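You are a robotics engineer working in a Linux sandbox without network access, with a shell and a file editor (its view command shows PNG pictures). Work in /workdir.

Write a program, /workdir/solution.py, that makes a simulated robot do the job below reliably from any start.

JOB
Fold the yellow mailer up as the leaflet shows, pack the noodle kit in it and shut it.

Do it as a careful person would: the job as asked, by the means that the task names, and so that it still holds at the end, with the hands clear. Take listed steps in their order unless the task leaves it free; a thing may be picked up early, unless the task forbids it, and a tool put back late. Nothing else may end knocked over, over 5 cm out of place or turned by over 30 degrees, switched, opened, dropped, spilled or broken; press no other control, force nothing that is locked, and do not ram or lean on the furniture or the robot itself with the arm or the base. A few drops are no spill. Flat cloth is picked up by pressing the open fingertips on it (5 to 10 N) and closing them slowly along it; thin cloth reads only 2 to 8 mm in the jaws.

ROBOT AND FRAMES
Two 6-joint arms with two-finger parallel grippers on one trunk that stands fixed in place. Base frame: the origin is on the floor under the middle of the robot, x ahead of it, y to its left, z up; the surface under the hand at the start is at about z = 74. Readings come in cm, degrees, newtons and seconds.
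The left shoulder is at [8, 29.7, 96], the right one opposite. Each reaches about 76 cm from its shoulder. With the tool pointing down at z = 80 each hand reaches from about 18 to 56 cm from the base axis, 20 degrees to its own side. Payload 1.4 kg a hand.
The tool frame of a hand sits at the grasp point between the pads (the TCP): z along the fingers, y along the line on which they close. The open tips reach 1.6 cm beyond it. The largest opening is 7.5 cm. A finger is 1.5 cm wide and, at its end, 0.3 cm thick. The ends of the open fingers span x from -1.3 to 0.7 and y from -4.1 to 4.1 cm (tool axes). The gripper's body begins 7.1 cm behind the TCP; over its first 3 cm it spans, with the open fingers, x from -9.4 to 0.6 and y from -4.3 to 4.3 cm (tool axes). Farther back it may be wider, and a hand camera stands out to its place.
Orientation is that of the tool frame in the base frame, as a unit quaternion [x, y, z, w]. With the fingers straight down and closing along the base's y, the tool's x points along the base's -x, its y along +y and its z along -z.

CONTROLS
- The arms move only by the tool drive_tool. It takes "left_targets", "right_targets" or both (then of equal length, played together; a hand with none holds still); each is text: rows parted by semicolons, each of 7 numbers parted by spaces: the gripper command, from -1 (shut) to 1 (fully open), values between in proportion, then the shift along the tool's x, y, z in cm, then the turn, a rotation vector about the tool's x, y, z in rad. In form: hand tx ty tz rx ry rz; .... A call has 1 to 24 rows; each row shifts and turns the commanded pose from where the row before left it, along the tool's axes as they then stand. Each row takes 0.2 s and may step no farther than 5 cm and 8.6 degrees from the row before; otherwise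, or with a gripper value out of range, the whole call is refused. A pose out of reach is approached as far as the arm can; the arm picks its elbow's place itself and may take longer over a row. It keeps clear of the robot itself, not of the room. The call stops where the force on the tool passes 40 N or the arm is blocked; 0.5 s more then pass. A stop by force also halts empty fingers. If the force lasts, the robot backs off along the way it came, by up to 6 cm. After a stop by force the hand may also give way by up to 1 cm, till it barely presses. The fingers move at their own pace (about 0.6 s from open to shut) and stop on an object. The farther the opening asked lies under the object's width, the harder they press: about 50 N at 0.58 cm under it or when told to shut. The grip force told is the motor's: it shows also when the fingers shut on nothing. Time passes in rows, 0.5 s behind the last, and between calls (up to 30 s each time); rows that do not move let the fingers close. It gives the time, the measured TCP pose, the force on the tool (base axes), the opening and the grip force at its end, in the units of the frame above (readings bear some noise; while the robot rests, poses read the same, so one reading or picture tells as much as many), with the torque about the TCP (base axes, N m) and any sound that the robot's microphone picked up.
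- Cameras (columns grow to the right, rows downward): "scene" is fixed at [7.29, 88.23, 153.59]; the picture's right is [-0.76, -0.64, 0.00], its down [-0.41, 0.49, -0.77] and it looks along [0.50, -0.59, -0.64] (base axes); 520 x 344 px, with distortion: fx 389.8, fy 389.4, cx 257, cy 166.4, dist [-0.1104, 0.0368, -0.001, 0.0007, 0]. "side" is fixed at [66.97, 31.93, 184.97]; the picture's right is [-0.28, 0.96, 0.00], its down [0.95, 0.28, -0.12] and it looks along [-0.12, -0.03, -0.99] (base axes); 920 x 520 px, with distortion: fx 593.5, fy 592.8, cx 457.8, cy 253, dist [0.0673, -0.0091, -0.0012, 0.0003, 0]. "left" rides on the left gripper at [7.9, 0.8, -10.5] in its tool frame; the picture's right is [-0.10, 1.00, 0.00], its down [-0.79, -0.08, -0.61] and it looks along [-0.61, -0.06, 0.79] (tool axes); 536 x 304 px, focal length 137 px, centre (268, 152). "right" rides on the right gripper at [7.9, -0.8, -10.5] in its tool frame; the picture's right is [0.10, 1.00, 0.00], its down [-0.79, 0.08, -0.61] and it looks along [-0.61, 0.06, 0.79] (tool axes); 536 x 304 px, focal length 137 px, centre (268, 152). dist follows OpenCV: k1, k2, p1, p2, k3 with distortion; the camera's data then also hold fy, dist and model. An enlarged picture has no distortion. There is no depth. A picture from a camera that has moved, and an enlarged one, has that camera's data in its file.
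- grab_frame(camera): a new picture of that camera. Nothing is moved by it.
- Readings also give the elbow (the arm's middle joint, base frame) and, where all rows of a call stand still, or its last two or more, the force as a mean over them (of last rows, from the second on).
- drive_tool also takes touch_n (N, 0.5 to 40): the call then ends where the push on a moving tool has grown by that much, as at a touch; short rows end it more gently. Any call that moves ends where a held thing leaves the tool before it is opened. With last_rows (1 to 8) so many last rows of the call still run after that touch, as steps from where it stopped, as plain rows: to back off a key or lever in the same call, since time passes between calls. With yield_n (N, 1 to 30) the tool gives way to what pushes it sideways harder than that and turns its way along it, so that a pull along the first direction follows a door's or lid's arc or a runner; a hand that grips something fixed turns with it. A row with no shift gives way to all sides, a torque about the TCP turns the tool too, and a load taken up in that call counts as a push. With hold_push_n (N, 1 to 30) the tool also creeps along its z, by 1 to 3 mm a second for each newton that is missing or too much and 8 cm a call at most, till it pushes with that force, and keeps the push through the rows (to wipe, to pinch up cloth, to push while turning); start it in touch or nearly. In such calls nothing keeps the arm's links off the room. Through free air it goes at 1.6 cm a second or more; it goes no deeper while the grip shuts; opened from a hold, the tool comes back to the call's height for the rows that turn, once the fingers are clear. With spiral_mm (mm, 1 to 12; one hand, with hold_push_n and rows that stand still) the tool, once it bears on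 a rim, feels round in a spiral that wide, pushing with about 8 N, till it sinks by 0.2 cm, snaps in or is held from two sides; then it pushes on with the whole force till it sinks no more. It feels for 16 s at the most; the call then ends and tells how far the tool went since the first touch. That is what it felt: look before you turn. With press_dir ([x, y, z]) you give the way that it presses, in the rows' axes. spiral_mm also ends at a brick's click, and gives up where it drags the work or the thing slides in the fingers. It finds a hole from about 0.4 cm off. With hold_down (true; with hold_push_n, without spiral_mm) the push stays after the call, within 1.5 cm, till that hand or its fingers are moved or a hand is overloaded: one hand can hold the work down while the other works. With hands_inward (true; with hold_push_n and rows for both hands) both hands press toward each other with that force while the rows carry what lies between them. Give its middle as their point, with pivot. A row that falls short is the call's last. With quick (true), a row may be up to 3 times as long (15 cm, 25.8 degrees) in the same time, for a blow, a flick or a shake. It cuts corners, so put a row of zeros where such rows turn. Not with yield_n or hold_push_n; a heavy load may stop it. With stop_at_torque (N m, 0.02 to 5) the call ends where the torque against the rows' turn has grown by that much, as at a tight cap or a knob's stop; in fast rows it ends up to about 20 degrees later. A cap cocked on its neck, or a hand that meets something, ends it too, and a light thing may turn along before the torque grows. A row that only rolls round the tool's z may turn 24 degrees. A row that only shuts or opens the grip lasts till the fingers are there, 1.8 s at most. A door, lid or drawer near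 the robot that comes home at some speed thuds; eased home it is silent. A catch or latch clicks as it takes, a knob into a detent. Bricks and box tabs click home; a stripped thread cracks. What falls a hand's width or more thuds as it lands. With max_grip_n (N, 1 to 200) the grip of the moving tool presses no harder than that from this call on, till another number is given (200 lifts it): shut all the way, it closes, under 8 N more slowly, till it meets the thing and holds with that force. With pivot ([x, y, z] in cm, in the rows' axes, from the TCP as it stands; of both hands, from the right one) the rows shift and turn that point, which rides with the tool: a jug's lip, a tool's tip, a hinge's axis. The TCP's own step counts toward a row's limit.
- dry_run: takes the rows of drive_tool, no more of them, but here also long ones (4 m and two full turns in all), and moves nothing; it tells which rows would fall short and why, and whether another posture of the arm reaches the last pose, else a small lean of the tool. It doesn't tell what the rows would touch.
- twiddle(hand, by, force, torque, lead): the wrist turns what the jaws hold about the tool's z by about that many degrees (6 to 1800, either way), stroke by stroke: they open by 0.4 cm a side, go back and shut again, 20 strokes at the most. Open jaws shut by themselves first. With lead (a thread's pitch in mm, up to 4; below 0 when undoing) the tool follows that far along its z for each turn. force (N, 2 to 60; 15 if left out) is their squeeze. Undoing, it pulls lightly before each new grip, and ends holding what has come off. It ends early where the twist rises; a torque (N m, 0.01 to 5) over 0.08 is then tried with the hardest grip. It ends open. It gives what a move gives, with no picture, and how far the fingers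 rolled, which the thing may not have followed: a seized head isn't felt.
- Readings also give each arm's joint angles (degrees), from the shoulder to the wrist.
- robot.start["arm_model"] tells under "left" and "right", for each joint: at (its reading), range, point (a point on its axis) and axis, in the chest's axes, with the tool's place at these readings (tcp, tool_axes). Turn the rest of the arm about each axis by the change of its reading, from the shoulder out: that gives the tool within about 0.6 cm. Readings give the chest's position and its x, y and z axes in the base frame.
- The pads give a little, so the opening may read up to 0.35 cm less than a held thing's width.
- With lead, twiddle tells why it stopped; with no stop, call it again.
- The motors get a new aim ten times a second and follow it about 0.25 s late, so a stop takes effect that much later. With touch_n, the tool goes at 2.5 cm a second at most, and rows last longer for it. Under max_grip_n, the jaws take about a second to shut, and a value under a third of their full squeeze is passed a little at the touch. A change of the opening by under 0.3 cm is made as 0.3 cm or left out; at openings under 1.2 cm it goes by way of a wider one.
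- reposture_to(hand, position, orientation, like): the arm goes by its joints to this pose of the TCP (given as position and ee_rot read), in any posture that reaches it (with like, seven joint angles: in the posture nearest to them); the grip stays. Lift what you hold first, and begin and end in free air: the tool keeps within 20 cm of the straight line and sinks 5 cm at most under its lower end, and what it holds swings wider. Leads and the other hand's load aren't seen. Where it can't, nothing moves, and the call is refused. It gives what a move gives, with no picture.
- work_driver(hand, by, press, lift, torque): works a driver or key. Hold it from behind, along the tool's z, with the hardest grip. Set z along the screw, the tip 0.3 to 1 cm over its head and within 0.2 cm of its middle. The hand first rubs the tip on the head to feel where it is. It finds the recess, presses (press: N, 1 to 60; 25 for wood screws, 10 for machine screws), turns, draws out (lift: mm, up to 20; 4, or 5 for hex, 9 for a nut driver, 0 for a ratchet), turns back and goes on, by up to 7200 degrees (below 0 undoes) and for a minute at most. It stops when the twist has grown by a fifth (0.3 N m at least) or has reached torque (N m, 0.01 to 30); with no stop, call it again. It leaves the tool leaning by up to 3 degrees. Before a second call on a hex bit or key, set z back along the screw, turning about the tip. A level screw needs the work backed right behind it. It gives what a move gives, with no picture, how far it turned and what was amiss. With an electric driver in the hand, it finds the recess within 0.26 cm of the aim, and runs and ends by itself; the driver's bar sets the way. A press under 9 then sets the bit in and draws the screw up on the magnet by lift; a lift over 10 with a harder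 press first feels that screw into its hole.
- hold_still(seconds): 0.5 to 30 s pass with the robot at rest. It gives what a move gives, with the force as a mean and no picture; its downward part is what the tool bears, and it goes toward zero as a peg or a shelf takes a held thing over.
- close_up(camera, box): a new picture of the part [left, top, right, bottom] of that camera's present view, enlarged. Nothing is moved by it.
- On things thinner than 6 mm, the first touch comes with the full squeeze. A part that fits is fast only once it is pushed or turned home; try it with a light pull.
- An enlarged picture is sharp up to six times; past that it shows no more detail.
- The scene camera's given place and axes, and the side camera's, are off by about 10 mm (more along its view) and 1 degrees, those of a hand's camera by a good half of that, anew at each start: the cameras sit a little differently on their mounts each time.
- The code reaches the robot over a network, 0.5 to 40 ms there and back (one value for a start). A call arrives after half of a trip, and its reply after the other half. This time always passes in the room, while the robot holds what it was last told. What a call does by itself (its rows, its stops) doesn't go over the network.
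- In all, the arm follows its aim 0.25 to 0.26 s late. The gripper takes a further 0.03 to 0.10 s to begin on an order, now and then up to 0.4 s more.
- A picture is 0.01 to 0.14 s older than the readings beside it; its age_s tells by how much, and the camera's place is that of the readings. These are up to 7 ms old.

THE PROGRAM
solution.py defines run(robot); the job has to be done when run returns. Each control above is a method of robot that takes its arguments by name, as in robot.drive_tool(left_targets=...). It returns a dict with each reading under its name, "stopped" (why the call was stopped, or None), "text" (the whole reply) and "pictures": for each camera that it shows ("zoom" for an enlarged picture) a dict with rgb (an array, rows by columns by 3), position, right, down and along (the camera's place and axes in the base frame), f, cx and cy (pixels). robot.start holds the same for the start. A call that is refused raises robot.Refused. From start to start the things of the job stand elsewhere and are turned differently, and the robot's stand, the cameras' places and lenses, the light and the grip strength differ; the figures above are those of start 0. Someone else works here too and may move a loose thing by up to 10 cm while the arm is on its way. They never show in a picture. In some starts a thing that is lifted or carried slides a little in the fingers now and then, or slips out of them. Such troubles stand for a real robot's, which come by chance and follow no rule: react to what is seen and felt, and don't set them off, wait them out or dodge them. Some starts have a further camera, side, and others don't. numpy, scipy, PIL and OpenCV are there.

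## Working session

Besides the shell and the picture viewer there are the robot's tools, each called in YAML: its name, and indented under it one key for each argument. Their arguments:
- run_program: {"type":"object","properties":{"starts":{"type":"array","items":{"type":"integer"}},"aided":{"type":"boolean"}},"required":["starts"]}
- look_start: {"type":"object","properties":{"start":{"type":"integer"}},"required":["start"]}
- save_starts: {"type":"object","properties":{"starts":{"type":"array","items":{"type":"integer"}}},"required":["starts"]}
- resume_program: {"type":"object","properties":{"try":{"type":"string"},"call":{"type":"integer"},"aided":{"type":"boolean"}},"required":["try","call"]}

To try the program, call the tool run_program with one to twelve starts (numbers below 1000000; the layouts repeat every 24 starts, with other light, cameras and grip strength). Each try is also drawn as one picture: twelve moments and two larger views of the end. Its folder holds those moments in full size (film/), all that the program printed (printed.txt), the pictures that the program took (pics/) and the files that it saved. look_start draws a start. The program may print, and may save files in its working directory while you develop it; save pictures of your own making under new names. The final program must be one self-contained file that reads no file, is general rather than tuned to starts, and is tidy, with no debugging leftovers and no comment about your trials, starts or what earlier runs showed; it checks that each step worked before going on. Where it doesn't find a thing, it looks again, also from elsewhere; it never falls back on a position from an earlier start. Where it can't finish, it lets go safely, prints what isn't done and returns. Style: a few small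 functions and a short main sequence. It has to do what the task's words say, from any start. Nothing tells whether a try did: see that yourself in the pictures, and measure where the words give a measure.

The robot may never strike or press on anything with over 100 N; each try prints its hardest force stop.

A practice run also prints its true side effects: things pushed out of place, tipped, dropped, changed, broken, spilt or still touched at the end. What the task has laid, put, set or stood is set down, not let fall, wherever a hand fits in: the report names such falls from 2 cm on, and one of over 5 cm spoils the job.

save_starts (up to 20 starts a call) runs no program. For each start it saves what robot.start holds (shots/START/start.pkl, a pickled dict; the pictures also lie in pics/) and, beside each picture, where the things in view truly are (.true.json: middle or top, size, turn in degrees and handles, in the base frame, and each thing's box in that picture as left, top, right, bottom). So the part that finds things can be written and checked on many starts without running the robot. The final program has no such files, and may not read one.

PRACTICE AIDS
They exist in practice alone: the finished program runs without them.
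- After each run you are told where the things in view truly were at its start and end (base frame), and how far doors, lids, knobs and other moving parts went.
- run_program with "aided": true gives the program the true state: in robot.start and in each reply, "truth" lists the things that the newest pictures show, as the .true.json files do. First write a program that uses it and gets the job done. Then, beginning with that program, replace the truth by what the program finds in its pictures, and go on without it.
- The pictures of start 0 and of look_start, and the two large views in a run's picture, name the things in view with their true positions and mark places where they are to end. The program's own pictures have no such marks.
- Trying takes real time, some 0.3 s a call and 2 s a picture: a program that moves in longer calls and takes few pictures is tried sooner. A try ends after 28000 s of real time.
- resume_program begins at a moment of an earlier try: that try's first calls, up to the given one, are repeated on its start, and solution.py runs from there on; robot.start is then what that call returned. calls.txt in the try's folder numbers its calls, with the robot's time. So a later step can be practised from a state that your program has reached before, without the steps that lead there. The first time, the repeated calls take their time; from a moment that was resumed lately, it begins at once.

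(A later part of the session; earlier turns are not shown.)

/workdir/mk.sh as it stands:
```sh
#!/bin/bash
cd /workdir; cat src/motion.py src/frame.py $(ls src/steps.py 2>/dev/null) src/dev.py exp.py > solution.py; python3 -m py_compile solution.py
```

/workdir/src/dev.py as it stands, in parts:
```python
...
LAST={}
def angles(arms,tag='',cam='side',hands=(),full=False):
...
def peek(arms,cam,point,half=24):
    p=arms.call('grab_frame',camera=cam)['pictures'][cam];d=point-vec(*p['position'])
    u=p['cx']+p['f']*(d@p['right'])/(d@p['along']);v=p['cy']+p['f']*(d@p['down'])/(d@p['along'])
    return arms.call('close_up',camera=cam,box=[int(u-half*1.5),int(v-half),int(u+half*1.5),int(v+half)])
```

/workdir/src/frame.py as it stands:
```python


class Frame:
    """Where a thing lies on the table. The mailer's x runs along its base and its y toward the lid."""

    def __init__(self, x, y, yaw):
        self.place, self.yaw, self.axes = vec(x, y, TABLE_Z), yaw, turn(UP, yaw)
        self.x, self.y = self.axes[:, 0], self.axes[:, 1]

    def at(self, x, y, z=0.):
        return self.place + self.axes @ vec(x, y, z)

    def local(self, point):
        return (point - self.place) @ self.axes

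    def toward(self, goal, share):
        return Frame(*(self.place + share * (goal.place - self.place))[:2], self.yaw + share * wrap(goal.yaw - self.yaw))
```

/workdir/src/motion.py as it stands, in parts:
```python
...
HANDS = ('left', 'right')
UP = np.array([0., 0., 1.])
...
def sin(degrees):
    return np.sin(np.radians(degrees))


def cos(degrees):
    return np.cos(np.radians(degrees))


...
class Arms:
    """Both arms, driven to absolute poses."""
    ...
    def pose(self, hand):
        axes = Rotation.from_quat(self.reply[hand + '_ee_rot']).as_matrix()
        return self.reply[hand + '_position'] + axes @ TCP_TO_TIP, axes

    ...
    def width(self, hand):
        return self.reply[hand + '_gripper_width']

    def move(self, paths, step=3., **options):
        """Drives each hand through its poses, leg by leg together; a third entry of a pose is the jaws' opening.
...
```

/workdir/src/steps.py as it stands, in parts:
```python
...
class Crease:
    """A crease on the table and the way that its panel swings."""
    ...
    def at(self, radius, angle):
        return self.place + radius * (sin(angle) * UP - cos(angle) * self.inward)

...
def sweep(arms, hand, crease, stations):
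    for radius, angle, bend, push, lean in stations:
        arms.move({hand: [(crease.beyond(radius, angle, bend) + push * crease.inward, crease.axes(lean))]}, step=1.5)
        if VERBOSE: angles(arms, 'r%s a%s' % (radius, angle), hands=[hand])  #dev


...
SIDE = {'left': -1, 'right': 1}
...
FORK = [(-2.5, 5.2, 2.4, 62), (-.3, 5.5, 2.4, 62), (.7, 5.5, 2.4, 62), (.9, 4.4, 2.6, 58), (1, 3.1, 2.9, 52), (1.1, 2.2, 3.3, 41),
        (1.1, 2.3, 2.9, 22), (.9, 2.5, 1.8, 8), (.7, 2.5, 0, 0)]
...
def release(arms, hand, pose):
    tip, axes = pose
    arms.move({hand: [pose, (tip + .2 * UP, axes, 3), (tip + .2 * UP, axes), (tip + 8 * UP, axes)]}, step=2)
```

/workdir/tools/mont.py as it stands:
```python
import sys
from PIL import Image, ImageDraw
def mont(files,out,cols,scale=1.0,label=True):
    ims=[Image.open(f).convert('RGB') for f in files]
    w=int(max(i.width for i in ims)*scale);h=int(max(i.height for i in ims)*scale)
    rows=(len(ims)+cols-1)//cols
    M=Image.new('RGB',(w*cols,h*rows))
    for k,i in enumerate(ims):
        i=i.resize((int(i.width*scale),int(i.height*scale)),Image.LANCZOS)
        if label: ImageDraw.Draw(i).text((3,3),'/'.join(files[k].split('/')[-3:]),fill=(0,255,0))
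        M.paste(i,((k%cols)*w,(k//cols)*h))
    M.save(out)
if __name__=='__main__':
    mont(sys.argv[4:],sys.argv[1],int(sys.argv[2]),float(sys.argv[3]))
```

```bash
cd /workdir; cat src/steps.py; cat src/dev.py; cat exp.py; cat tools/last.sh
```

```text
def hold(arms, hand, tip, axes, force=16., height=10.):
    """Presses the shut fingertips down on a place. Gives the pose of touch."""
    arms.gap[hand] = 0
    arms.travel({hand: (tip + 2 * UP, axes)}, height)
    touch = arms.feel_down({hand: (tip + UP, axes)})[hand]
    arms.move({hand: [loaded(hand, touch, -force * UP)]}, step=1)
    return touch


def let_up(arms, hand, touch, height=10.):
    arms.move({hand: [(touch[0] + .5 * UP, touch[1]), (touch[0] + height * UP, touch[1])]})


class Crease:
    """A crease on the table and the way that its panel swings."""

    def __init__(self, place, inward):
        self.place, self.inward = place, inward
        self.along = np.cross(UP, inward)
        self.along *= -np.sign(self.along[0])

    def at(self, radius, angle):
        return self.place + radius * (sin(angle) * UP - cos(angle) * self.inward)

    def angle(self, point):
        return np.degrees(np.arctan2((point - self.place)[2], (self.place - point) @ self.inward))

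    def beyond(self, radius, angle, bend):
        """A place on the panel that follows the wall, which is bent against the wall."""
        return self.at(min(radius, WALL), angle) + self.at(max(0, radius - WALL), angle + bend) - self.place

    def axes(self, lean, tilt=15):
        """A tool whose jaws close across the crease and that leans outward and a little toward the robot."""
        return tool_axes(self.along, -lean * self.inward) @ turn((0, 1, 0), -tilt)


WALL = 6.2


PRIES = [(0, 3, -3, 3.2), (0, 8, 0, 3.6), (0, -3, -7, 3.2), (15, 10, -2, 3.6), (0, 3, 2, 4.2)]


def pry(arms, hand, crease, width, back=0):
    """Raises a flat panel by 2 cm: the fingertips push against its edge and carry it up."""
    along, inward = crease.along, crease.inward
    for twist, tilt, lean, push in PRIES:
        axes = tool_axes(along * cos(twist) + inward * sin(twist), (tilt + back) * along - lean * inward)
        outside = crease.at(width + 1.8, 0)
        arms.gap[hand] = 0
        arms.travel({hand: (outside + 2 * UP, axes)}, 4)
        crease.place[2] = outside[2] = arms.feel_down({hand: (outside + UP, axes)})[hand][0][2]
        arc = lambda heights: [(crease.at(width, np.degrees(np.arcsin(h / width))) + push * inward, axes) for h in heights]
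        arms.move({hand: [(outside - .6 * UP, axes)] + arc([-.6])}, step=.7)
        arms.move({hand: arc(np.r_[np.arange(-.4, 1.1, .18), 1.4, 2])})
        angles(arms, 'pried', hands=[hand])  #dev
        tip = arms.pose(hand)[0]
        if (arms.aim[hand][0] - tip) @ inward > 1:
            crease.place += ((tip - crease.at(np.sqrt(width ** 2 - 4), 0)) @ inward - .6) * inward
            return axes
    raise Trouble('a flat panel would not come up')


def raise_panel(arms, hand, crease, width, back=0):
    """Takes a flat panel up to about 60 degrees by its edge. Gives the tool's orientation."""
    for _ in range(3):
        flat = pry(arms, hand, crease, width, back)
        axes = turn(np.cross(crease.inward, UP), 10) @ flat
        arms.move({hand: [(crease.at(width, 21) + 3 * crease.inward, axes)]
                   + [(crease.at(width, a) + 2.7 * crease.inward, axes) for a in range(26, 59, 8)]}, step=.5)
        angles(arms, 'raised', hands=[hand])  #dev
        if (arms.aim[hand][0] - arms.pose(hand)[0]) @ crease.inward > .7:
            return axes
    raise Trouble('a panel kept slipping off the fingertips')


def get_under(arms, hand, crease, width):
    """Lets a raised panel spring back and puts the fingertips under it."""
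    axes = arms.aim[hand][1]
    arms.move({hand: [(crease.at(width, 58) - 1.5 * crease.inward, axes), (crease.at(width + 4, 35), axes),
                      (crease.at(width + 3, 9), crease.axes(63)), (crease.at(4.8, 18), crease.axes(63))]}, step=2)
    angles(arms, 'under', hands=[hand])  #dev


def sweep(arms, hand, crease, stations):
    for radius, angle, bend, push, lean in stations:
        arms.move({hand: [(crease.beyond(radius, angle, bend) + push * crease.inward, crease.axes(lean))]}, step=1.5)
        if VERBOSE: angles(arms, 'r%s a%s' % (radius, angle), hands=[hand])  #dev


def overfold(arms, hand, crease, lean):
    """Presses a wall far in and keeps it there till the crease has set."""
    for angle in range(134, 165, 3):
        arms.move({hand: [(crease.at(4.7, angle), crease.axes(lean))]})
        if crease.angle(arms.pose(hand)[0]) > 143:
            break
    arms.call('hold_still', seconds=25)
    angles(arms, 'over %d' % angle, hands=[hand])  #dev


def fold_back_wall(arms, f):
    touch = hold(arms, 'right', f.at(3, -3.2), tool_axes(-f.x, -40 * f.y), 16)
    crease = Crease(f.at(0, 6.6), -f.y)
    pry(arms, 'left', crease, 24.7)
    sweep(arms, 'left', crease, [(24.7, 5, 10, 2.3, 10), (24.7, 7, 18, 2, 35), (24.7, 9, 30, 1.8, 62), (22, 10, 32, 0, 68),
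                                 (18, 14, 32, 0, 70), (12, 24, 30, 0, 72), (6, 48, 0, 0, 72), (4.7, 70, 0, 0, 70),
                                 (4.7, 90, 0, 0, 65), (4.7, 120, 0, 0, 50)])
    overfold(arms, 'left', crease, 26)
    arms.move({'left': [(crease.at(4.7, a), crease.axes(min(65, 170 - a))) for a in range(130, 69, -20)]
               + [(crease.at(18, 30), crease.axes(60))]}, step=1.5)
    angles(arms, 'free', hands=['left'])  #dev
    return touch


def fold_front_wall(arms, f, held):
    over, down = tool_axes(-f.x, -45 * f.x), tool_axes(-f.x, -25 * f.x)
    arms.move({'left': [(f.at(-5, 26, 20), over), (f.at(-5, 22, 28), over), (f.at(-5, -1, 28), over), (f.at(-5, 0, 10), down)]}, step=4)
    touch = hold(arms, 'left', f.at(-2.5, 1), down, 14, 2)
    let_up(arms, 'right', held, 6)
    angles(arms, 'handed over', hands=HANDS)  #dev
    crease = Crease(f.at(4.5, -6.6), f.y)
    raise_panel(arms, 'right', crease, 6.2)
    get_under(arms, 'right', crease, 6.2)
    sweep(arms, 'right', crease, [(4.7, 45, 0, 0, 62), (4.7, 85, 0, 0, 55), (4.7, 115, 0, 0, 35)])
    overfold(arms, 'right', crease, 24)
    arms.move({'right': [(crease.at(4.7, a), crease.axes(40)) for a in range(130, 69, -20)]
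               + [(crease.at(12, 40), crease.axes(30))]}, step=1.5)
    angles(arms, 'free', hands=['right'])  #dev
    arms.park('right')
    let_up(arms, 'left', touch, 9)


def slide_by_wall(arms, f, goal):
    grip = lambda frame, z=0, gap=0: (frame.at(-5, -6.9, 3.2 + z), tool_axes(-frame.x, -8 * frame.x - 4 * frame.y), gap)
    arms.move({'left': [grip(f, 6, 5), grip(f, 0, 5), grip(f)]})
    arms.move({'left': [grip(f)] * 2 + [grip(f.toward(goal, share), .2) for share in np.linspace(0, 1, 7)]})
    angles(arms, 'sliding', hands=['left'])  #dev
    return grip(goal)[:2]


SIDE = {'left': -1, 'right': 1}


def hold_base(arms, hand, f):
    return hold(arms, hand, f.at(SIDE[hand], -3), tool_axes(-f.y, 15 * SIDE[hand] * f.x - 10 * f.y), 12, 12)


# An ear is swept by rows of (radius, angle, height, lean, roll); a back ear is pushed low, lest its wall tip forward.
EAR_SWEEP = {-1: [(11, -22, 4.5, 44, 76), (7.5, -35, 3.3, 44, 76), (5, -42, 3.3, 44, 76), (4.2, -20, 3.3, 44, 76), (4.2, 10, 3.3, 44, 76),
                  (4.2, 40, 3.3, 44, 76), (4.2, 70, 3.3, 44, 76)],
             1: [(10, -24, 4.5, 58, 0), (7.5, -38, 2.5, 58, 0), (5.6, -45, 2.4, 58, 0), (5, -20, 2.4, 58, 0), (4.8, 10, 2.5, 58, 0),
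                 (4.5, 40, 3.2, 55, 0), (4.3, 60, 3.5, 48, 20), (4.2, 80, 3.5, 44, 55)]}
EAR_OVERFOLD = [(4.2, 100, 3.3, 44, 74), (4.2, 120, 3.2, 40, 74), (4.2, 150, 2.8, 36, 74)]
EAR_RETREAT = [(4.2, 120, 3, 40, 74), (4.5, 100, 3.3, 44, 74), (5, 70, 3.3, 44, 74), (7, 40, 3.3, 44, 74), (11, 30, 5, 44, 74)]


def fold_ear(arms, hand, f, end):
    side = SIDE[hand]
    at = lambda r, a, z, lean, roll: (f.at(side * (10.3 + r * cos(a)), end * (6.9 - r * sin(a)), z),
                                      tool_axes(-side * f.x * sin(roll) - f.y * cos(roll), lean * side * f.x - (5 + 2 * end + 12 * cos(roll)) * f.y))
    arms.gap[hand] = 0
    arms.travel({hand: at(*EAR_SWEEP[end][0])}, 9)
    arms.move({hand: [at(*row) for row in EAR_SWEEP[end] + EAR_OVERFOLD]}, step=1.5)
    arms.call('hold_still', seconds=10)
    angles(arms, 'ear', hands=[hand])  #dev
    arms.move({hand: [at(*row) for row in EAR_RETREAT]}, step=2)


def stand_lid(arms, hand, f):
    """Pushes the lid forward by its wing, so that the back wall stands upright on its ears."""
    side = SIDE[hand]
    axes = Crease(f.place, -side * f.x).axes(65, 25)
    at = lambda x, y: (f.at(side * x, y, 13), axes)
    arms.travel({hand: at(20, 11)}, 13)
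    arms.move({hand: [at(17, 14.5), at(12, 14.5), at(12, 4), at(12, 8), at(20, 6)]}, step=2)
    angles(arms, 'stood', hands=[hand])  #dev


def raise_side(arms, hand, f):
    top = Crease(f.at(17 * SIDE[hand], -2), -SIDE[hand] * f.x)
    raise_panel(arms, hand, top, 6.2)
    get_under(arms, hand, top, 6.2)


# The jaws straddle a side by rows of (lower fingertip inside the outer crease, its height, opening, lean). The upper
# fingertip slides outward along the inner wall as it goes, which bends the wall's top before the inner crease.
FORK = [(-2.5, 5.2, 2.4, 62), (-.3, 5.5, 2.4, 62), (.7, 5.5, 2.4, 62), (.9, 4.4, 2.6, 58), (1, 3.1, 2.9, 52), (1.1, 2.2, 3.3, 41),
        (1.1, 2.3, 2.9, 22), (.9, 2.5, 1.8, 8), (.7, 2.5, 0, 0)]


def roll_over(arms, hand, f):
    out = SIDE[hand] * f.x
    root = Crease(f.at(10.6 * SIDE[hand], -2), -out)
    sweep(arms, hand, root, [(10.3, 8, 28, 0, 64), (9.4, 25, 28, 0, 64), (8.2, 48, 28, 0, 64)])
    fork = lambda inside, z, gap, lean: (root.place - inside * out + z * UP + gap / 2 * (sin(lean) * UP - cos(lean) * out), root.axes(lean), gap)
    for row in FORK:
        arms.move({hand: [fork(*row)]}, step=1, max_grip_n=30)
        angles(arms, str(row), hands=[hand], cam=hand)  #dev
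    tip, axes = arms.pose(hand)
    arms.move({hand: [(tip, axes)] * 3}, max_grip_n=7)
    arms.move({hand: [(tip - 1.2 * UP, axes)]}, step=.3)
    angles(arms, 'seated', hands=[hand])  #dev
    release(arms, hand, (arms.pose(hand)[0], axes))


def lid_grip(hand, f, wall, lid):
    """The pose in which a hand pinches the lid and its tuck from above, with the back wall and the lid at these slopes."""
    out = SIDE[hand] * f.x
    tip = f.at(4 * SIDE[hand], 6.6 + WALL * cos(wall) + 11 * cos(lid), WALL * sin(wall) + 11 * sin(lid))
    return tip, turn(f.x, lid - 90) @ tool_axes(out)


def wall_grip(hand, f, lean):
    """The pose in which a hand pinches the front wall, which then leans inward by so many degrees."""
    out = SIDE[hand] * f.x
    return f.at(4.5 * SIDE[hand], -6.6 + 3.2 * sin(lean), 3.2), tool_axes(out, 18 * out + lean * f.y)


def ear_grip(hand, f, lean):
    """The pose in which a hand pinches its back ear, whose wall then leans inward by so many degrees."""
    tip = f.at(10.7 * SIDE[hand], 6.6 - 4.2 * cos(lean) - 2.5 * sin(lean), 2.5 * cos(lean) - 4.2 * sin(lean))
    return tip, tool_axes(-f.y, -(42 + lean) * f.y)


def pinch(arms, hand, pose, depth=6., height=10., gap=4.5):
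    """Comes down over an upright panel and shuts the jaws on it."""
    tip, axes = pose
    arms.gap[hand] = gap
    arms.travel({hand: (tip - depth * axes[:, 2], axes)}, height)
    arms.move({hand: [pose, pose + (0,), pose]}, max_grip_n=25)


def brace(arms, hand, pose, force=12.):
    arms.move({hand: [loaded(hand, pose, -force * UP)]}, step=1)


def release(arms, hand, pose):
    tip, axes = pose
    arms.move({hand: [pose, (tip + .2 * UP, axes, 3), (tip + .2 * UP, axes), (tip + 8 * UP, axes)]}, step=2)
np.set_printoptions(precision=2,suppress=True,linewidth=200)
import pickle
_LOG=open('log.txt','w')
def print(*a):
    _LOG.write(' '.join(str(x) for x in a)+'\n');_LOG.flush()
VERBOSE=False;STRICT=True;TRUTH={};NCALL=[0]
_call=Arms.call
def _note(r):
    for t in r.get('truth',[]) or []: TRUTH[t['name'].replace('yellow mailer ','')]=t
def _dcall(self,control,**k):
    r=_call(self,control,**k);NCALL[0]+=1;_note(r)
    extra=[l for l in r['text'].split('\n') if not l.startswith(('stops so','stopped in','time','left_','right_','chest','left joints','right joints'))]
    if control not in('grab_frame','close_up') and (extra or r['stopped']): print('  !#%d'%NCALL[0],r['stopped'] or '',*extra)
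    if STRICT and control=='drive_tool' and 'left the tool' not in r['text'] and (r.get('stopped') or 'out of reach' in r['text']): angles(self,'STOP',hands=HANDS,full=True);_call(self,'grab_frame',camera='scene');quit_now()
    return r
Arms.call=_dcall
def true_frame():
    m=TRUTH['yellow mailer'];return Frame(m['centre'][0],m['centre'][1],m['yaw'])
LAST={}
def angles(arms,tag='',cam='side',hands=(),full=False):
    r=arms.call('grab_frame',camera=cam);m=TRUTH['yellow mailer']
    ab=lambda n:''.join(w[0] for w in n.replace('yellow mailer ','').split()).upper()
    now={ab(t['name']):t['now'] for t in r['truth'] if 'now' in t}
    M=(*m['centre'],m['yaw'],m['tilt']);txt=''
    if 'M' not in LAST or np.abs(np.subtract(M,LAST['M'])).max()>.25 or full: txt='M%s '%(M,);LAST['M']=M
    if not any(t['name']=='yellow mailer' for t in r['truth']): txt+='(base unseen) '
    for k in sorted(now):
        if abs(now[k]-LAST.get(k,0))>1.5 or (full and abs(now[k])>1.5): txt+=f'{k}={now[k]:.0f} ';LAST[k]=now[k]
    print(f'#{NCALL[0]} {tag}:',txt,*[state(arms,h) for h in hands])
    return true_frame()
def state(arms,h):
    f=true_frame();p=arms.pose(h)[0];s=lambda v,n=1:'('+' '.join('%.*f'%(n,x) for x in v)+')'
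    return '| %s tip%s aim%s F%s'%(h[0],s(f.local(p)),s(f.local(arms.aim[h][0])),s(f.axes.T@arms.force(h),0))+(' w%.2f'%arms.width(h) if arms.width(h)>.01 else '')
def show(arms,h,tag=''):
    print('    ',tag,state(arms,h))
_move=Arms.move
def _dmove(self,paths,*a,**k):
    for h,p in paths.items():
        s=[slack(h,x) for x in p];i=int(np.argmin(s))
        if s[i]<4: print('  !slack',h,i,round(s[i]),np.degrees(joints(h,p[i])).round())
    return _move(self,paths,*a,**k)
Arms.move=_dmove

def quit_now():
    raise Trouble('stop')
def run(robot):
    try: main(robot)
    except Trouble as e: print('TROUBLE',e)

def sync(arms):
    for h in HANDS: arms.aim_afresh(h,None)
def peek(arms,cam,point,half=24):
    p=arms.call('grab_frame',camera=cam)['pictures'][cam];d=point-vec(*p['position'])
    u=p['cx']+p['f']*(d@p['right'])/(d@p['along']);v=p['cy']+p['f']*(d@p['down'])/(d@p['along'])
    return arms.call('close_up',camera=cam,box=[int(u-half*1.5),int(v-half),int(u+half*1.5),int(v+half)])
def main(robot):
    arms=Arms(robot);f=angles(arms,'start',hands=HANDS,full=True);held=arms.pose('left');sync(arms);brace(arms,'left',(held[0]+.2*UP,held[1]))
    roll_over(arms,'right',f)
    release(arms,'left',held);arms.park(*HANDS)
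    angles(arms,'end',full=True);arms.call('grab_frame',camera='scene')
#!/bin/bash
# usage: last.sh cols scale
cd /workdir; D=$(ls -d runs/* | tail -1); echo $D; cat $(find $D -name log.txt) | cut -c1-${W:-230}; tail -5 $D/printed.txt
rm -f v/a.png; python3 tools/mont.py 2>/dev/null v/a.png ${1:-4} ${2:-.8} $(ls $D/pics/*.png | grep -v 000_ | grep "${G:-png}")
```

```bash
cd /workdir; cat runs/073*/log.txt | cut -c1-200; echo; cat runs/070*/log.txt | cut -c1-200 | tail -30; ls runs/073*/ runs/073*/pics | head -50; cat tools/crop.py
```

```text
#1 start: M(41.8, -0.3, 74.1, -96.0, 0) BW=88 FW=91 LBE=90 LIW=96 LLW=4 LOW=90 LWT=83 RBE=91 RFE=88 RIW=20 RWT=2  | l tip(-4.4 -7.2 3.0) aim(-4.4 -7.2 3.0) F(1 1 15) w0.14 | r tip(21.9 -2.7 1.3) aim(2
#9 (-2.5, 5.2, 2.4, 62): ROW=80  | r tip(12.6 -2.1 6.2) aim(12.5 -2.0 6.3) F(1 0 1) w2.43
#11 (-0.3, 5.5, 2.4, 62): M(41.9, 0.0, 74.1, -95.0, 0) RBE=96 RFE=95 ROW=91 RWT=12  | r tip(10.9 -2.2 6.4) aim(10.6 -2.3 6.6) F(9 0 2) w2.42
#13 (0.7, 5.5, 2.4, 62): M(41.9, 0.9, 74.1, -94.0, 0) RBE=104 RFE=103 RWT=16  | r tip(10.7 -2.1 6.5) aim(10.5 -2.3 6.6) F(11 -1 3) w2.41
#15 (0.9, 4.4, 2.6, 58): RBE=99 RFE=98 RIW=28 RWT=55  | r tip(10.1 -2.0 6.3) aim(10.3 -2.3 5.5) F(3 0 3) w2.72
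#17 (1, 3.1, 2.9, 52): RBE=96 RFE=96 RWT=96  | r tip(9.6 -1.9 5.3) aim(10.0 -2.3 4.2) F(4 1 6) w2.76
#19 (1.1, 2.2, 3.3, 41): RBE=92 RFE=92 RIW=32 RWT=103  | r tip(9.0 -1.7 4.3) aim(9.6 -2.3 3.3) F(5 -0 10) w3.14
#21 (1.1, 2.3, 2.9, 22): RIW=46  | r tip(8.8 -1.8 3.4) aim(9.5 -2.3 2.8) F(-2 -1 1) w2.73
  !#22 stopped in row 3 (right hand): the held thing left the tool; the commanded pose is now the measured one
#24 (0.9, 2.5, 1.8, 8): RBE=91 RIW=60  | r tip(9.0 -1.9 3.1) aim(10.1 -2.3 2.6) F(-1 -0 6) w1.71
#26 (0.7, 2.5, 0, 0): RFE=90  | r tip(9.2 -2.0 3.1) aim(11.2 -2.3 2.5) F(-3 -2 8) w1.58
#29 seated: RIW=61  | r tip(8.9 -1.8 2.7) aim(9.2 -2.0 1.9) F(1 -2 19) w1.68
#33 end: M(41.9, 1.0, 74.1, -94.0, 0) FW=91 L=-2 LBE=90 LIW=96 LLW=4 LOW=90 LWT=83 RBE=90 RFE=89 RIW=34 ROW=51 RWT=60 

#1 start: M(41.3, -0.6, 74.1, -96.0, 0) BW=85 FW=90 LBE=90 LIW=108 LLW=4 LOW=90 LWT=72 RBE=91 RFE=88  | l tip(-9.4 -1.9 2.4) aim(-9.4 -1.9 2.4) F(1 -1 1) w0.56 | r tip(4.4 -7.0 2.8) aim(4.4 -7.0 2.8) 
#3 7N:  | l tip(-9.4 -2.0 2.4) aim(-9.4 -1.9 2.4) F(2 1 1) w0.63
8.5
#5 0.3:  | l tip(-9.4 -2.0 2.2) aim(-9.4 -1.9 2.1) F(1 -1 6) w0.63
#7 0.6: LIW=98 LWT=82  | l tip(-9.4 -2.0 2.1) aim(-9.4 -1.9 1.8) F(1 -1 10) w0.64
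#9 0.9: LIW=93 LWT=87  | l tip(-9.5 -2.0 1.9) aim(-9.4 -1.9 1.5) F(2 -3 13) w0.65
#11 1.2:  | l tip(-9.5 -2.0 1.7) aim(-9.4 -1.9 1.2) F(1 -2 13) w0.65
#15 open:  | l tip(-10.1 -2.2 1.1) aim(-9.4 -1.9 1.2) F(1 0 -0) w2.54
#17 up: M(41.3, -0.5, 74.1, -96.0, 0) BW=87 FW=90 LBE=90 LIW=96 LLW=4 LOW=90 LWT=83 RBE=91 RFE=88  | l tip(-9.8 -2.4 9.2) aim(-9.3 -1.9 9.4) F(1 0 -1) w2.54
runs/073_start10/:
calls.txt
film
film.png
log.txt
pics
printed.txt
solution.py

runs/073_start10/pics:
319_side.json
319_side.png
320_side.json
320_side.png
329_right.json
329_right.png
331_right.json
331_right.png
333_right.json
333_right.png
335_right.json
335_right.png
337_right.json
337_right.png
339_right.json
339_right.png
341_right.json
341_right.png
344_right.json
344_right.png
346_right.json
346_right.png
349_side.json
349_side.png
354_side.json
354_side.png
355_scene.json
355_scene.png
import sys,glob
from PIL import Image
# crop.py first last [l t size] : last run's scene pictures
D=sorted(glob.glob('/workdir/runs/*'))[-1]
fs=[f for f in sorted(glob.glob(D+'/pics/*scene.png')) if '000_' not in f]
a,b=int(sys.argv[1]),int(sys.argv[2]);fs=fs[a:b or None]
l,t,s=map(int,sys.argv[3:6]) if len(sys.argv)>3 else (235,90,160)
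S=330;W=Image.new('RGB',(4*S,((len(fs)+3)//4)*S))
for i,f in enumerate(fs):
    W.paste(Image.open(f).crop((l,t,l+s,t+s)).resize((S,S),Image.LANCZOS).point(lambda v:min(255,int(255*(v/255)**.6))),(i%4*S,i//4*S))
W.save('/workdir/v/b.png')
```

View /workdir/start0/pics/000_scene.png

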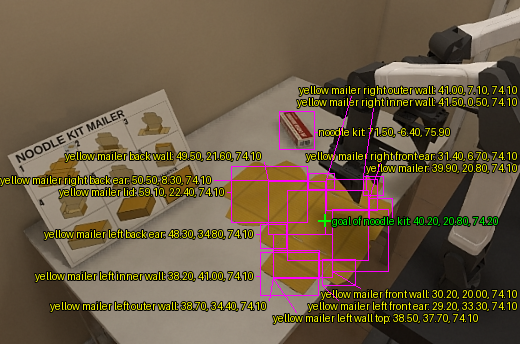

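```bash
cd /workdir; python3 - <<'E'
import re
s=open('src/steps.py').read()
a=s.index('FORK = [');b=s.index('def lid_grip')
s=s[:a]+'''FORK = [(-2.5, 5.8, 2.4, 62), (-.5, 6.1, 2.4, 62), (.3, 5.9, 2.4, 62), (.6, 4.6, 2.6, 58), (.7, 3.4, 2.9, 52), (.7, 2.6, 3.4, 41),
        (.6, 2.1, 3.4, 22), (.5, 1.7, 3, 8), (.4, 1.6, 2.8, -4), (.4, 2, 2.8, -4)]


def roll_over(arms, hand, f):
    out = SIDE[hand] * f.x
    root = Crease(f.at(10.6 * SIDE[hand], -2), -out)
    sweep(arms, hand, root, [(10.3, 8, 28, 0, 64), (9.4, 25, 28, 0, 64), (8.4, 50, 28, 0, 64)])
    fork = lambda inside, z, gap, lean: (root.place - inside * out + z * UP + gap / 2 * (sin(lean) * UP - cos(lean) * out), root.axes(lean), gap)
    for row in FORK:
        arms.move({hand: [fork(*row)]}, step=1, max_grip_n=30)
        angles(arms, str(row), hands=[hand], cam=hand)  #dev
    for lean in range(-4, 12, 3):
        arms.move({hand: [fork(.8, 2.2, 0, lean)] * 3}, step=1)
        angles(arms, 'shut %d' % lean, hands=[hand], cam=hand)  #dev
        if arms.width(hand) < .9:
            break
    tip, axes = arms.pose(hand)
    arms.move({hand: [(tip, axes)] * 3}, max_grip_n=7)
    arms.move({hand: [(tip - 1.2 * UP, axes)]}, step=.3)
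    angles(arms, 'seated', hands=[hand])  #dev
    release(arms, hand, (arms.pose(hand)[0], axes))


'''+s[b:]
open('src/steps.py','w').write(s)
E
./mk.sh; cat runs/072*/log.txt | cut -c1-200 | tail -22
```

```text
#1 start: M(41.3, -0.5, 74.1, -96.0, 0) BW=87 FW=90 LBE=90 LIW=96 LLW=4 LOW=90 LWT=83 RBE=91 RFE=88  | l tip(-9.8 -2.4 9.3) aim(-9.8 -2.4 9.3) F(1 0 -2) w2.54 | r tip(4.4 -7.0 2.7) aim(4.4 -7.0 2.7) F
#6 free: M(41.3, -0.5, 74.1, -96.0, 0) BW=87 FW=90 LBE=90 LIW=96 LLW=4 LOW=90 LWT=83 RBE=91 RFE=88 
#10 braced: M(41.6, -0.7, 74.1, -97.0, 0)  | l tip(-4.5 -7.1 3.0) aim(-5.4 -8.0 2.2) F(1 2 17) w0.14
  !#18  the right forearm leant on something, up to 4 N
#20 pried: M(41.8, -0.4, 74.1, -96.0, 0) RIW=9 RWT=9  | r tip(22.5 -3.0 1.8) aim(19.9 -2.5 1.8) F(6 1 -1)
#22 raised: RIW=45  | r tip(20.3 -3.0 5.0) aim(17.9 -2.5 5.1) F(6 1 6)
#24 under: RIW=20 RWT=2  | r tip(21.9 -2.7 1.2) aim(21.9 -2.5 1.3) F(1 1 -1)
#25 raised: M(41.8, -0.3, 74.1, -96.0, 0) BW=88 FW=91 LBE=90 LIW=96 LLW=4 LOW=90 LWT=83 RBE=91 RFE=88 RIW=20 RWT=2 
#30 (-3.8, 3.9, 4.6, 64): RIW=26 ROW=74  | r tip(13.4 -2.0 6.1) aim(13.4 -2.0 6.0) F(2 -0 2) w4.62
#32 (-1.2, 4.4, 4.6, 64): RFE=90 RIW=30 ROW=90  | r tip(10.9 -2.1 6.4) aim(10.8 -2.0 6.5) F(3 1 -1) w4.61
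#34 (0.3, 4.3, 4.7, 64): RIW=46  | r tip(9.5 -2.1 6.5) aim(9.3 -2.0 6.4) F(8 -1 3) w4.67
#36 (1, 4.1, 5, 62): M(41.9, 0.0, 74.1, -96.0, 0) RIW=54  | r tip(9.2 -2.0 6.2) aim(8.7 -2.1 6.3) F(8 -1 1) w5.00
#38 (1.2, 3.8, 5.3, 54): M(41.9, 0.0, 74.1, -95.0, 0) RIW=63  | r tip(8.6 -2.0 5.8) aim(8.1 -2.2 5.9) F(9 -0 4) w5.33
#40 (1.2, 3.4, 5.6, 46): RIW=82  | r tip(8.1 -2.0 5.2) aim(7.8 -2.2 5.4) F(4 2 2) w5.63
#42 (1.2, 2.7, 5.5, 29): M(41.9, 0.1, 74.1, -96.0, 0) RIW=98  | r tip(7.5 -1.9 4.1) aim(7.4 -2.1 4.0) F(2 0 3) w5.32
#44 (1.1, 2.3, 4.8, 18): RIW=112  | r tip(7.5 -2.0 3.3) aim(7.6 -2.1 3.0) F(2 1 1) w4.55
#46 (1, 2.3, 2.8, 8): RIW=132  | r tip(8.4 -2.0 2.7) aim(8.6 -2.1 2.5) F(0 -1 1) w2.81
  !#47 stopped in row 2 (right hand): the held thing left the tool; the commanded pose is now the measured one
#49 (0.8, 2.4, 1.3, 2): RIW=130  | r tip(9.1 -2.0 2.5) aim(9.4 -1.9 2.4) F(1 -1 1) w1.14
#51 (0.7, 2.5, 0, 0): RIW=128  | r tip(9.4 -2.1 2.5) aim(10.2 -1.9 2.5) F(-2 -0 0) w0.55
#54 seated: RIW=125  | r tip(9.3 -2.2 1.9) aim(9.4 -2.1 1.3) F(1 -1 12) w0.60
#58 end: M(41.7, 0.0, 74.1, -96.0, 0) FW=91 LBE=90 LIW=96 LLW=4 LOW=90 LWT=83 RBE=90 RFE=89 RIW=73 ROW=51 
```

resume_program:
  try: "runs/072_start10"
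  call: 272
  aided: true

```text
start 10: the program ran to its end; ended at 433 s after 37 calls; force stops 0; side effects: none; picture: runs/074_start10/film.png
truly, at the start (base frame, cm): yellow mailer middle [37.1, 2.7, 74.1], turned -106.0 degrees; noodle kit middle [67.0, -23.2, 75.9], turned 130.0 degrees; yellow mailer inside top [37.5, 2.6, 74.2], turned -106.0 degrees; yellow mailer right inner wall middle [31.6, -16.9, 74.1], turned to 0.0 degrees (shut 90.0, open 0.0); yellow mailer right wall top middle [32.5, -13.7, 74.1], turned to 0.0 degrees (shut 90.0, open 0.0); yellow mailer right back ear middle [42.7, -12.7, 74.1], turned to 0.0 degrees (shut 90.0, open 0.0); yellow mailer right outer wall middle [33.4, -10.5, 74.1], turned to 0.0 degrees (shut 90.0, open 0.0); yellow mailer left front ear middle [31.5, 18.1, 74.1], turned to -0.0 degrees (shut 90.0, open 0.0); yellow mailer front wall middle [27.8, 5.3, 74.1], turned to 0.0 degrees (shut 90.0, open 0.0); yellow mailer left outer wall middle [40.8, 15.9, 74.1], turned to 0.0 degrees (shut 90.0, open 0.0); yellow mailer left wall top middle [41.7, 19.1, 74.1], turned to 0.0 degrees (shut 90.0, open 0.0); yellow mailer right lid wing middle [52.6, -14.3, 74.1], turned to 0.0 degrees (shut 90.0, open 0.0); yellow mailer left inner wall middle [42.6, 22.3, 74.1], turned to 0.0 degrees (shut 90.0, open 0.0); yellow mailer right front ear middle [24.3, -7.5, 74.1], turned to -0.0 degrees (shut 90.0, open 0.0); yellow mailer left back ear middle [49.9, 12.9, 74.1], turned to 0.0 degrees (shut 90.0, open 0.0); yellow mailer back wall middle [46.4, 0.1, 74.1], turned to -0.0 degrees (shut 90.0, open 0.0)
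truly, at the end (base frame, cm): yellow mailer middle [41.7, 0.2, 74.1], turned -96.0 degrees; noodle kit middle [67.0, -23.2, 75.9], turned 130.0 degrees; yellow mailer inside top [42.1, 0.1, 74.2], turned -96.0 degrees; yellow mailer right wall top middle [40.2, -14.2, 79.2], turned to 53.7 degrees (shut 90.0, open 0.0); yellow mailer right inner wall middle [40.6, -11.2, 80.3], turned to 58.9 degrees (shut 90.0, open 0.0); yellow mailer right lid wing middle [47.5, -12.6, 87.0], turned to 1.4 degrees (shut 90.0, open 0.0); yellow mailer right outer wall middle [40.4, -12.3, 76.5], turned to 51.3 degrees (shut 90.0, open 0.0); yellow mailer left wall top middle [42.8, 10.5, 80.3], turned to 83.3 degrees (shut 90.0, open 0.0); yellow mailer right front ear middle [37.1, -9.8, 77.0], turned to 88.7 degrees (shut 90.0, open 0.0); yellow mailer left outer wall middle [42.9, 10.7, 77.2], turned to 89.6 degrees (shut 90.0, open 0.0); yellow mailer left inner wall middle [42.8, 10.2, 77.3], turned to 96.0 degrees (shut 90.0, open 0.0); yellow mailer left lid wing middle [49.9, 11.5, 87.0], turned to 4.1 degrees (shut 90.0, open 0.0); yellow mailer right back ear middle [44.4, -10.5, 77.1], turned to 89.8 degrees (shut 90.0, open 0.0); yellow mailer front wall middle [35.2, 0.8, 77.2], turned to 91.0 degrees (shut 90.0, open 0.0); yellow mailer lid middle [48.8, -0.6, 86.8], turned to -1.3 degrees (shut 90.0, open 0.0); yellow mailer tuck flap middle [49.3, -0.6, 96.0], turned to 0.5 degrees (shut 90.0, open 0.0)
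truly, parts that move: yellow mailer right inner wall turns from 90 (shut) to 0 (open) degrees: 0 at the start, 0 to 109.5 on the way, 58.9 at the end; yellow mailer right wall top turns from 90 (shut) to 0 (open) degrees: 0 at the start, 0 to 100.7 on the way, 53.7 at the end; yellow mailer right back ear turns from 90 (shut) to 0 (open) degrees: 0 at the start, 0 to 95.8 on the way, 89.8 at the end; yellow mailer right outer wall turns from 90 (shut) to 0 (open) degrees: 0 at the start, 0 to 90.5 on the way, 51.3 at the end; yellow mailer left front ear turns from 90 (shut) to 0 (open) degrees: -0 at the start, -0 to -0 on the way, -0 at the end; yellow mailer front wall turns from 90 (shut) to 0 (open) degrees: 0 at the start, 0 to 91 on the way, 91 at the end; yellow mailer left outer wall turns from 90 (shut) to 0 (open) degrees: 0 at the start, 0 to 89.6 on the way, 89.6 at the end; yellow mailer left wall top turns from 90 (shut) to 0 (open) degrees: 0 at the start, 0 to 83.3 on the way, 83.3 at the end
```

```bash
cd /workdir; G=scene tools/last.sh 1 1
```

```text
runs/074_start10
#1 start: M(41.8, -0.3, 74.1, -96.0, 0) BW=88 FW=91 LIW=96 LLW=4 LOW=90 LWT=83 RBE=91 RFE=88 RIW=20 RWT=2  | l tip(-4.4 -7.2 3.0) aim(-4.4 -7.2 3.0) F(1 1 15) w0.14 | r tip(21.9 -2.7 1.3) aim(21.9 -2.7 1.3) F(0 0 -1)
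#9 (-2.5, 5.8, 2.4, 62): RIW=23 ROW=78 RWT=4  | r tip(12.6 -2.1 6.8) aim(12.5 -2.0 6.9) F(1 -0 -1) w2.43
#11 (-0.5, 6.1, 2.4, 62): RFE=90 RIW=27 ROW=90 RWT=9  | r tip(10.7 -2.0 7.0) aim(10.5 -2.0 7.2) F(4 -0 1) w2.42
#13 (0.3, 5.9, 2.4, 62): RFE=92 RIW=39 RWT=22  | r tip(9.9 -2.0 6.9) aim(9.7 -2.0 7.0) F(8 -1 3) w2.45
#15 (0.6, 4.6, 2.6, 58): M(41.9, 0.2, 74.1, -95.0, 0) RBE=96 RFE=96 RIW=50 RWT=25  | r tip(9.7 -2.1 6.6) aim(9.8 -2.2 5.7) F(10 -1 8) w2.53
#17 (0.7, 3.4, 2.9, 52): RBE=91 RFE=90 RIW=33 RWT=100  | r tip(9.6 -1.9 5.2) aim(9.6 -2.2 4.5) F(9 -1 11) w2.63
#19 (0.7, 2.6, 3.4, 41): RIW=39 ROW=89 RWT=97  | r tip(9.0 -1.9 4.1) aim(9.2 -2.2 3.7) F(0 0 1) w3.44
#21 (0.6, 2.1, 3.4, 22): RIW=45 RWT=99  | r tip(8.6 -2.0 3.1) aim(9.0 -2.2 2.7) F(1 -1 1) w3.43
#23 (0.5, 1.7, 3, 8): LBE=90 RIW=55  | r tip(8.7 -2.1 2.2) aim(9.2 -2.2 1.9) F(-0 -0 0) w3.15
#25 (0.4, 1.6, 2.8, -4): RIW=63  | r tip(9.0 -2.1 1.6) aim(9.4 -2.2 1.5) F(1 -1 1) w2.85
#27 (0.4, 2, 2.8, -4):  | r tip(9.0 -2.2 1.8) aim(9.4 -2.2 1.9) F(-1 -1 0) w2.85
#29 shut -4: M(41.7, 0.1, 74.2, -96.0, 0) RIW=109 ROW=90 RWT=71  | r tip(9.4 -2.0 2.1) aim(10.2 -1.9 2.2) F(3 -3 0) w0.65
#32 seated:  | r tip(9.4 -2.0 1.8) aim(9.5 -2.0 0.9) F(5 -4 19) w0.64
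#36 end: M(41.7, 0.2, 74.1, -96.0, 0) FW=91 LBE=90 LIW=96 LLW=4 LOW=90 LWT=83 RBE=90 RIW=59 ROW=51 RWT=54 
```

```bash
cd /workdir; ls runs/074*/pics | grep png; tail -22 runs/074*/calls.txt | cut -c1-260; python3 - <<'E'
from PIL import Image
import glob
fs=sorted(glob.glob('/workdir/runs/074*/pics/*right.png'))[-4:]
W=Image.new('RGB',(4*400,400))
for i,f in enumerate(fs):
    W.paste(Image.open(f).crop((218,90,318,190)).resize((400,400),Image.LANCZOS),(i*400,0))
W.save('/workdir/v/b.png')
E
```

```text
320_side.png
321_side.png
329_right.png
331_right.png
333_right.png
335_right.png
337_right.png
339_right.png
341_right.png
343_right.png
345_right.png
347_right.png
349_right.png
352_side.png
357_side.png
358_scene.png
288 414.8 s drive_tool
289 414.9 s grab_frame
290 415.8 s drive_tool
291 415.8 s grab_frame
292 417.0 s drive_tool
293 417.0 s grab_frame
294 418.1 s drive_tool
295 418.1 s grab_frame
296 419.1 s drive_tool
297 419.1 s grab_frame
298 419.9 s drive_tool
299 419.9 s grab_frame
300 421.4 s drive_tool
301 421.4 s grab_frame
302 422.6 s drive_tool
303 424.1 s drive_tool
304 424.1 s grab_frame
305 426.3 s drive_tool
306 428.5 s drive_tool
307 432.6 s drive_tool
308 432.7 s grab_frame
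309 432.7 s grab_frame
```

View /workdir/v/b.png

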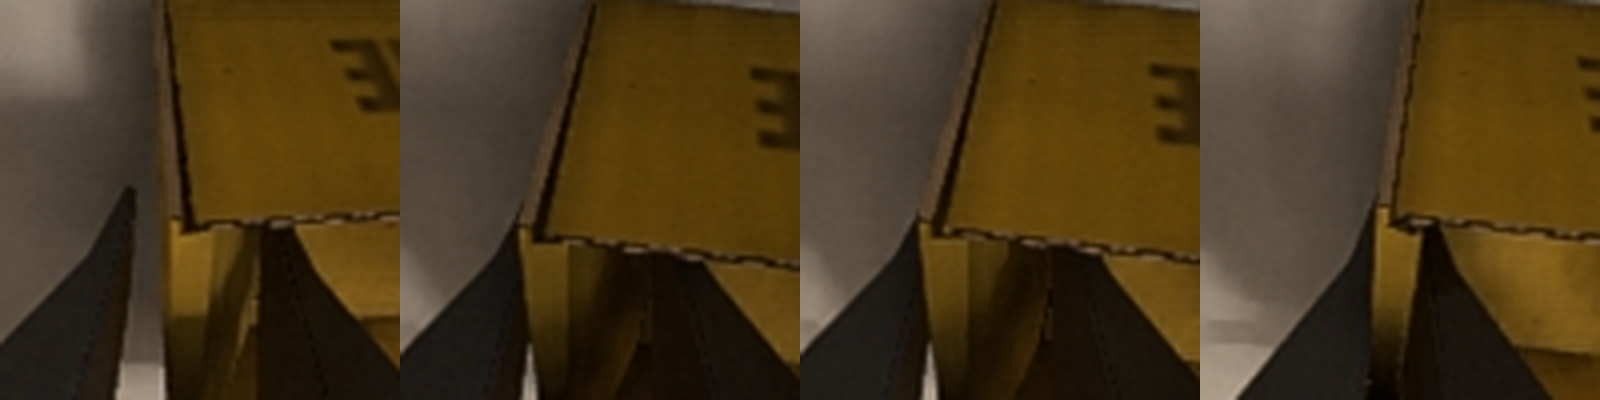

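```bash
cd /workdir; cat > exp.py <<'E'
def main(robot):
    arms=Arms(robot);f=angles(arms,'start',hands=HANDS,full=True);hand='right'
    tip,axes=arms.pose(hand);arms.aim[hand]=(tip+.8*f.x,axes);arms.gap[hand]=0
    A=lambda t:(LAST.update(RWT=0,RIW=0),angles(arms,t,hands=[hand],cam=hand))
    p=arms.aim[hand]
    arms.move({hand:[p]*5});A('wait')
    arms.move({hand:[(tip,axes)]*5});A('relax')
    arms.move({hand:[(tip,axes)]*5},max_grip_n=12);A('12N')
    arms.move({hand:[(tip,axes)]*5},max_grip_n=7);A('7N')
    for d in (.3,.6,.9,1.2):
        arms.move({hand:[(tip-d*UP,axes)]});A('down %s'%d)
    arms.move({hand:[(tip-d*UP,axes)]*5},max_grip_n=4);A('4N')
    arms.move({hand:[(tip-1.6*UP,axes)]*2});A('down')
    peek(arms,'left',f.at(10,-3,0),20);peek(arms,'side',f.at(10,0,0),30);peek(arms,'scene',f.at(10,0,0),20)
E
./mk.sh
```

```text
(no output)
```

resume_program:
  try: "runs/074_start10"
  call: 300
  aided: true

```text
start 10: the program ran to its end; ended at 434 s after 27 calls; force stops 0; side effects: kit front is still touched; kit right side is still touched; kit right inner is still touched; kit flap is still touched; picture: runs/075_start10/film.png
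truly, at the start (base frame, cm): yellow mailer middle [37.1, 2.7, 74.1], turned -106.0 degrees; noodle kit middle [67.0, -23.2, 75.9], turned 130.0 degrees; yellow mailer inside top [37.5, 2.6, 74.2], turned -106.0 degrees; yellow mailer right inner wall middle [31.6, -16.9, 74.1], turned to 0.0 degrees (shut 90.0, open 0.0); yellow mailer right wall top middle [32.5, -13.7, 74.1], turned to 0.0 degrees (shut 90.0, open 0.0); yellow mailer right back ear middle [42.7, -12.7, 74.1], turned to 0.0 degrees (shut 90.0, open 0.0); yellow mailer right outer wall middle [33.4, -10.5, 74.1], turned to 0.0 degrees (shut 90.0, open 0.0); yellow mailer left front ear middle [31.5, 18.1, 74.1], turned to -0.0 degrees (shut 90.0, open 0.0); yellow mailer front wall middle [27.8, 5.3, 74.1], turned to 0.0 degrees (shut 90.0, open 0.0); yellow mailer left outer wall middle [40.8, 15.9, 74.1], turned to 0.0 degrees (shut 90.0, open 0.0); yellow mailer left wall top middle [41.7, 19.1, 74.1], turned to 0.0 degrees (shut 90.0, open 0.0); yellow mailer right lid wing middle [52.6, -14.3, 74.1], turned to 0.0 degrees (shut 90.0, open 0.0); yellow mailer left inner wall middle [42.6, 22.3, 74.1], turned to 0.0 degrees (shut 90.0, open 0.0); yellow mailer right front ear middle [24.3, -7.5, 74.1], turned to -0.0 degrees (shut 90.0, open 0.0); yellow mailer left back ear middle [49.9, 12.9, 74.1], turned to 0.0 degrees (shut 90.0, open 0.0); yellow mailer back wall middle [46.4, 0.1, 74.1], turned to -0.0 degrees (shut 90.0, open 0.0)
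truly, at the end (base frame, cm): yellow mailer middle [41.9, 0.3, 74.1], turned -96.0 degrees; noodle kit middle [67.0, -23.2, 75.9], turned 130.0 degrees; yellow mailer inside top [42.3, 0.2, 74.2], turned -96.0 degrees; yellow mailer right outer wall middle [40.8, -10.2, 77.2], turned to 90.4 degrees (shut 90.0, open 0.0); yellow mailer right inner wall middle [40.9, -9.8, 77.3], turned to 93.1 degrees (shut 90.0, open 0.0); yellow mailer right wall top middle [40.8, -10.0, 80.3], turned to 87.3 degrees (shut 90.0, open 0.0); yellow mailer right back ear middle [44.5, -10.4, 77.1], turned to 90.0 degrees (shut 90.0, open 0.0); yellow mailer front wall middle [35.3, 0.9, 77.2], turned to 90.9 degrees (shut 90.0, open 0.0); yellow mailer left inner wall middle [42.9, 10.3, 77.3], turned to 96.0 degrees (shut 90.0, open 0.0); yellow mailer left outer wall middle [42.9, 10.8, 77.2], turned to 89.6 degrees (shut 90.0, open 0.0); yellow mailer left wall top middle [42.9, 10.6, 80.3], turned to 83.3 degrees (shut 90.0, open 0.0); yellow mailer left back ear middle [46.6, 10.2, 77.1], turned to 89.6 degrees (shut 90.0, open 0.0); yellow mailer back wall middle [48.5, -0.4, 77.2], turned to 88.4 degrees (shut 90.0, open 0.0); yellow mailer right lid wing middle [47.7, -12.5, 87.0], turned to 1.4 degrees (shut 90.0, open 0.0); yellow mailer left lid wing middle [50.0, 11.6, 87.0], turned to 4.1 degrees (shut 90.0, open 0.0); yellow mailer lid middle [48.9, -0.4, 86.8], turned to -1.3 degrees (shut 90.0, open 0.0)
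truly, parts that move: yellow mailer right inner wall turns from 90 (shut) to 0 (open) degrees: 0 at the start, 0 to 109.3 on the way, 93.1 at the end; yellow mailer right wall top turns from 90 (shut) to 0 (open) degrees: 0 at the start, 0 to 100.7 on the way, 87.3 at the end; yellow mailer right back ear turns from 90 (shut) to 0 (open) degrees: 0 at the start, 0 to 95.8 on the way, 90 at the end; yellow mailer right outer wall turns from 90 (shut) to 0 (open) degrees: 0 at the start, 0 to 90.5 on the way, 90.4 at the end; yellow mailer left front ear turns from 90 (shut) to 0 (open) degrees: -0 at the start, -0 to -0 on the way, -0 at the end; yellow mailer front wall turns from 90 (shut) to 0 (open) degrees: 0 at the start, 0 to 90.9 on the way, 90.9 at the end; yellow mailer left outer wall turns from 90 (shut) to 0 (open) degrees: 0 at the start, 0 to 89.6 on the way, 89.6 at the end; yellow mailer left wall top turns from 90 (shut) to 0 (open) degrees: 0 at the start, 0 to 83.3 on the way, 83.3 at the end
```

```bash
cd /workdir; G=zoom tools/last.sh 3 1
```

```text
runs/075_start10
#1 start: M(41.7, 0.1, 74.2, -96.0, 0) BW=88 FW=91 LIW=96 LLW=4 LOW=90 LWT=83 RBE=90 RFE=90 RIW=109 ROW=90 RWT=71  | l tip(-4.5 -7.2 3.0) aim(-4.5 -7.2 3.0) F(-0 1 17) w0.14 | r tip(9.4 -2.0 2.1) aim(9.4 -2.0 2.1) F(2 -4 0) w0.65
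#3 wait: LBE=90 RIW=109 RWT=71  | r tip(9.4 -2.0 2.1) aim(10.2 -2.0 2.1) F(2 -2 -0) w0.65
#5 relax: M(41.8, 0.2, 74.3, -96.0, 1) RIW=109 RWT=72  | r tip(9.2 -2.1 2.3) aim(9.5 -2.1 2.1) F(6 -2 3) w0.67
#7 12N: RIW=109 RWT=72  | r tip(9.2 -2.1 2.3) aim(9.5 -2.1 2.1) F(5 -2 3) w0.67
#9 7N: RIW=109 RWT=72  | r tip(9.2 -2.1 2.3) aim(9.5 -2.1 2.1) F(5 -1 3) w0.67
#11 down 0.3: RIW=108 RWT=72  | r tip(9.2 -2.1 2.2) aim(9.5 -2.1 1.8) F(8 -5 7) w0.68
#13 down 0.6: M(41.8, 0.2, 74.2, -96.0, 0) RIW=107 RWT=73  | r tip(9.2 -2.1 2.0) aim(9.5 -2.1 1.5) F(8 -3 8) w0.72
#15 down 0.9: RIW=97 RWT=83  | r tip(9.4 -2.1 1.7) aim(9.6 -2.2 1.2) F(0 -0 10) w0.80
  !#16  heard: click, click
#17 down 1.2: RIW=93 RWT=87  | r tip(9.3 -2.1 1.5) aim(9.6 -2.2 0.9) F(1 -0 12) w0.82
#19 4N: RIW=93 RWT=87  | r tip(9.3 -2.1 1.3) aim(9.6 -2.2 0.9) F(1 -1 8) w0.82
#21 down: RIW=93 RWT=87  | r tip(9.4 -2.1 1.0) aim(9.6 -2.2 0.5) F(0 -1 8) w0.82
```

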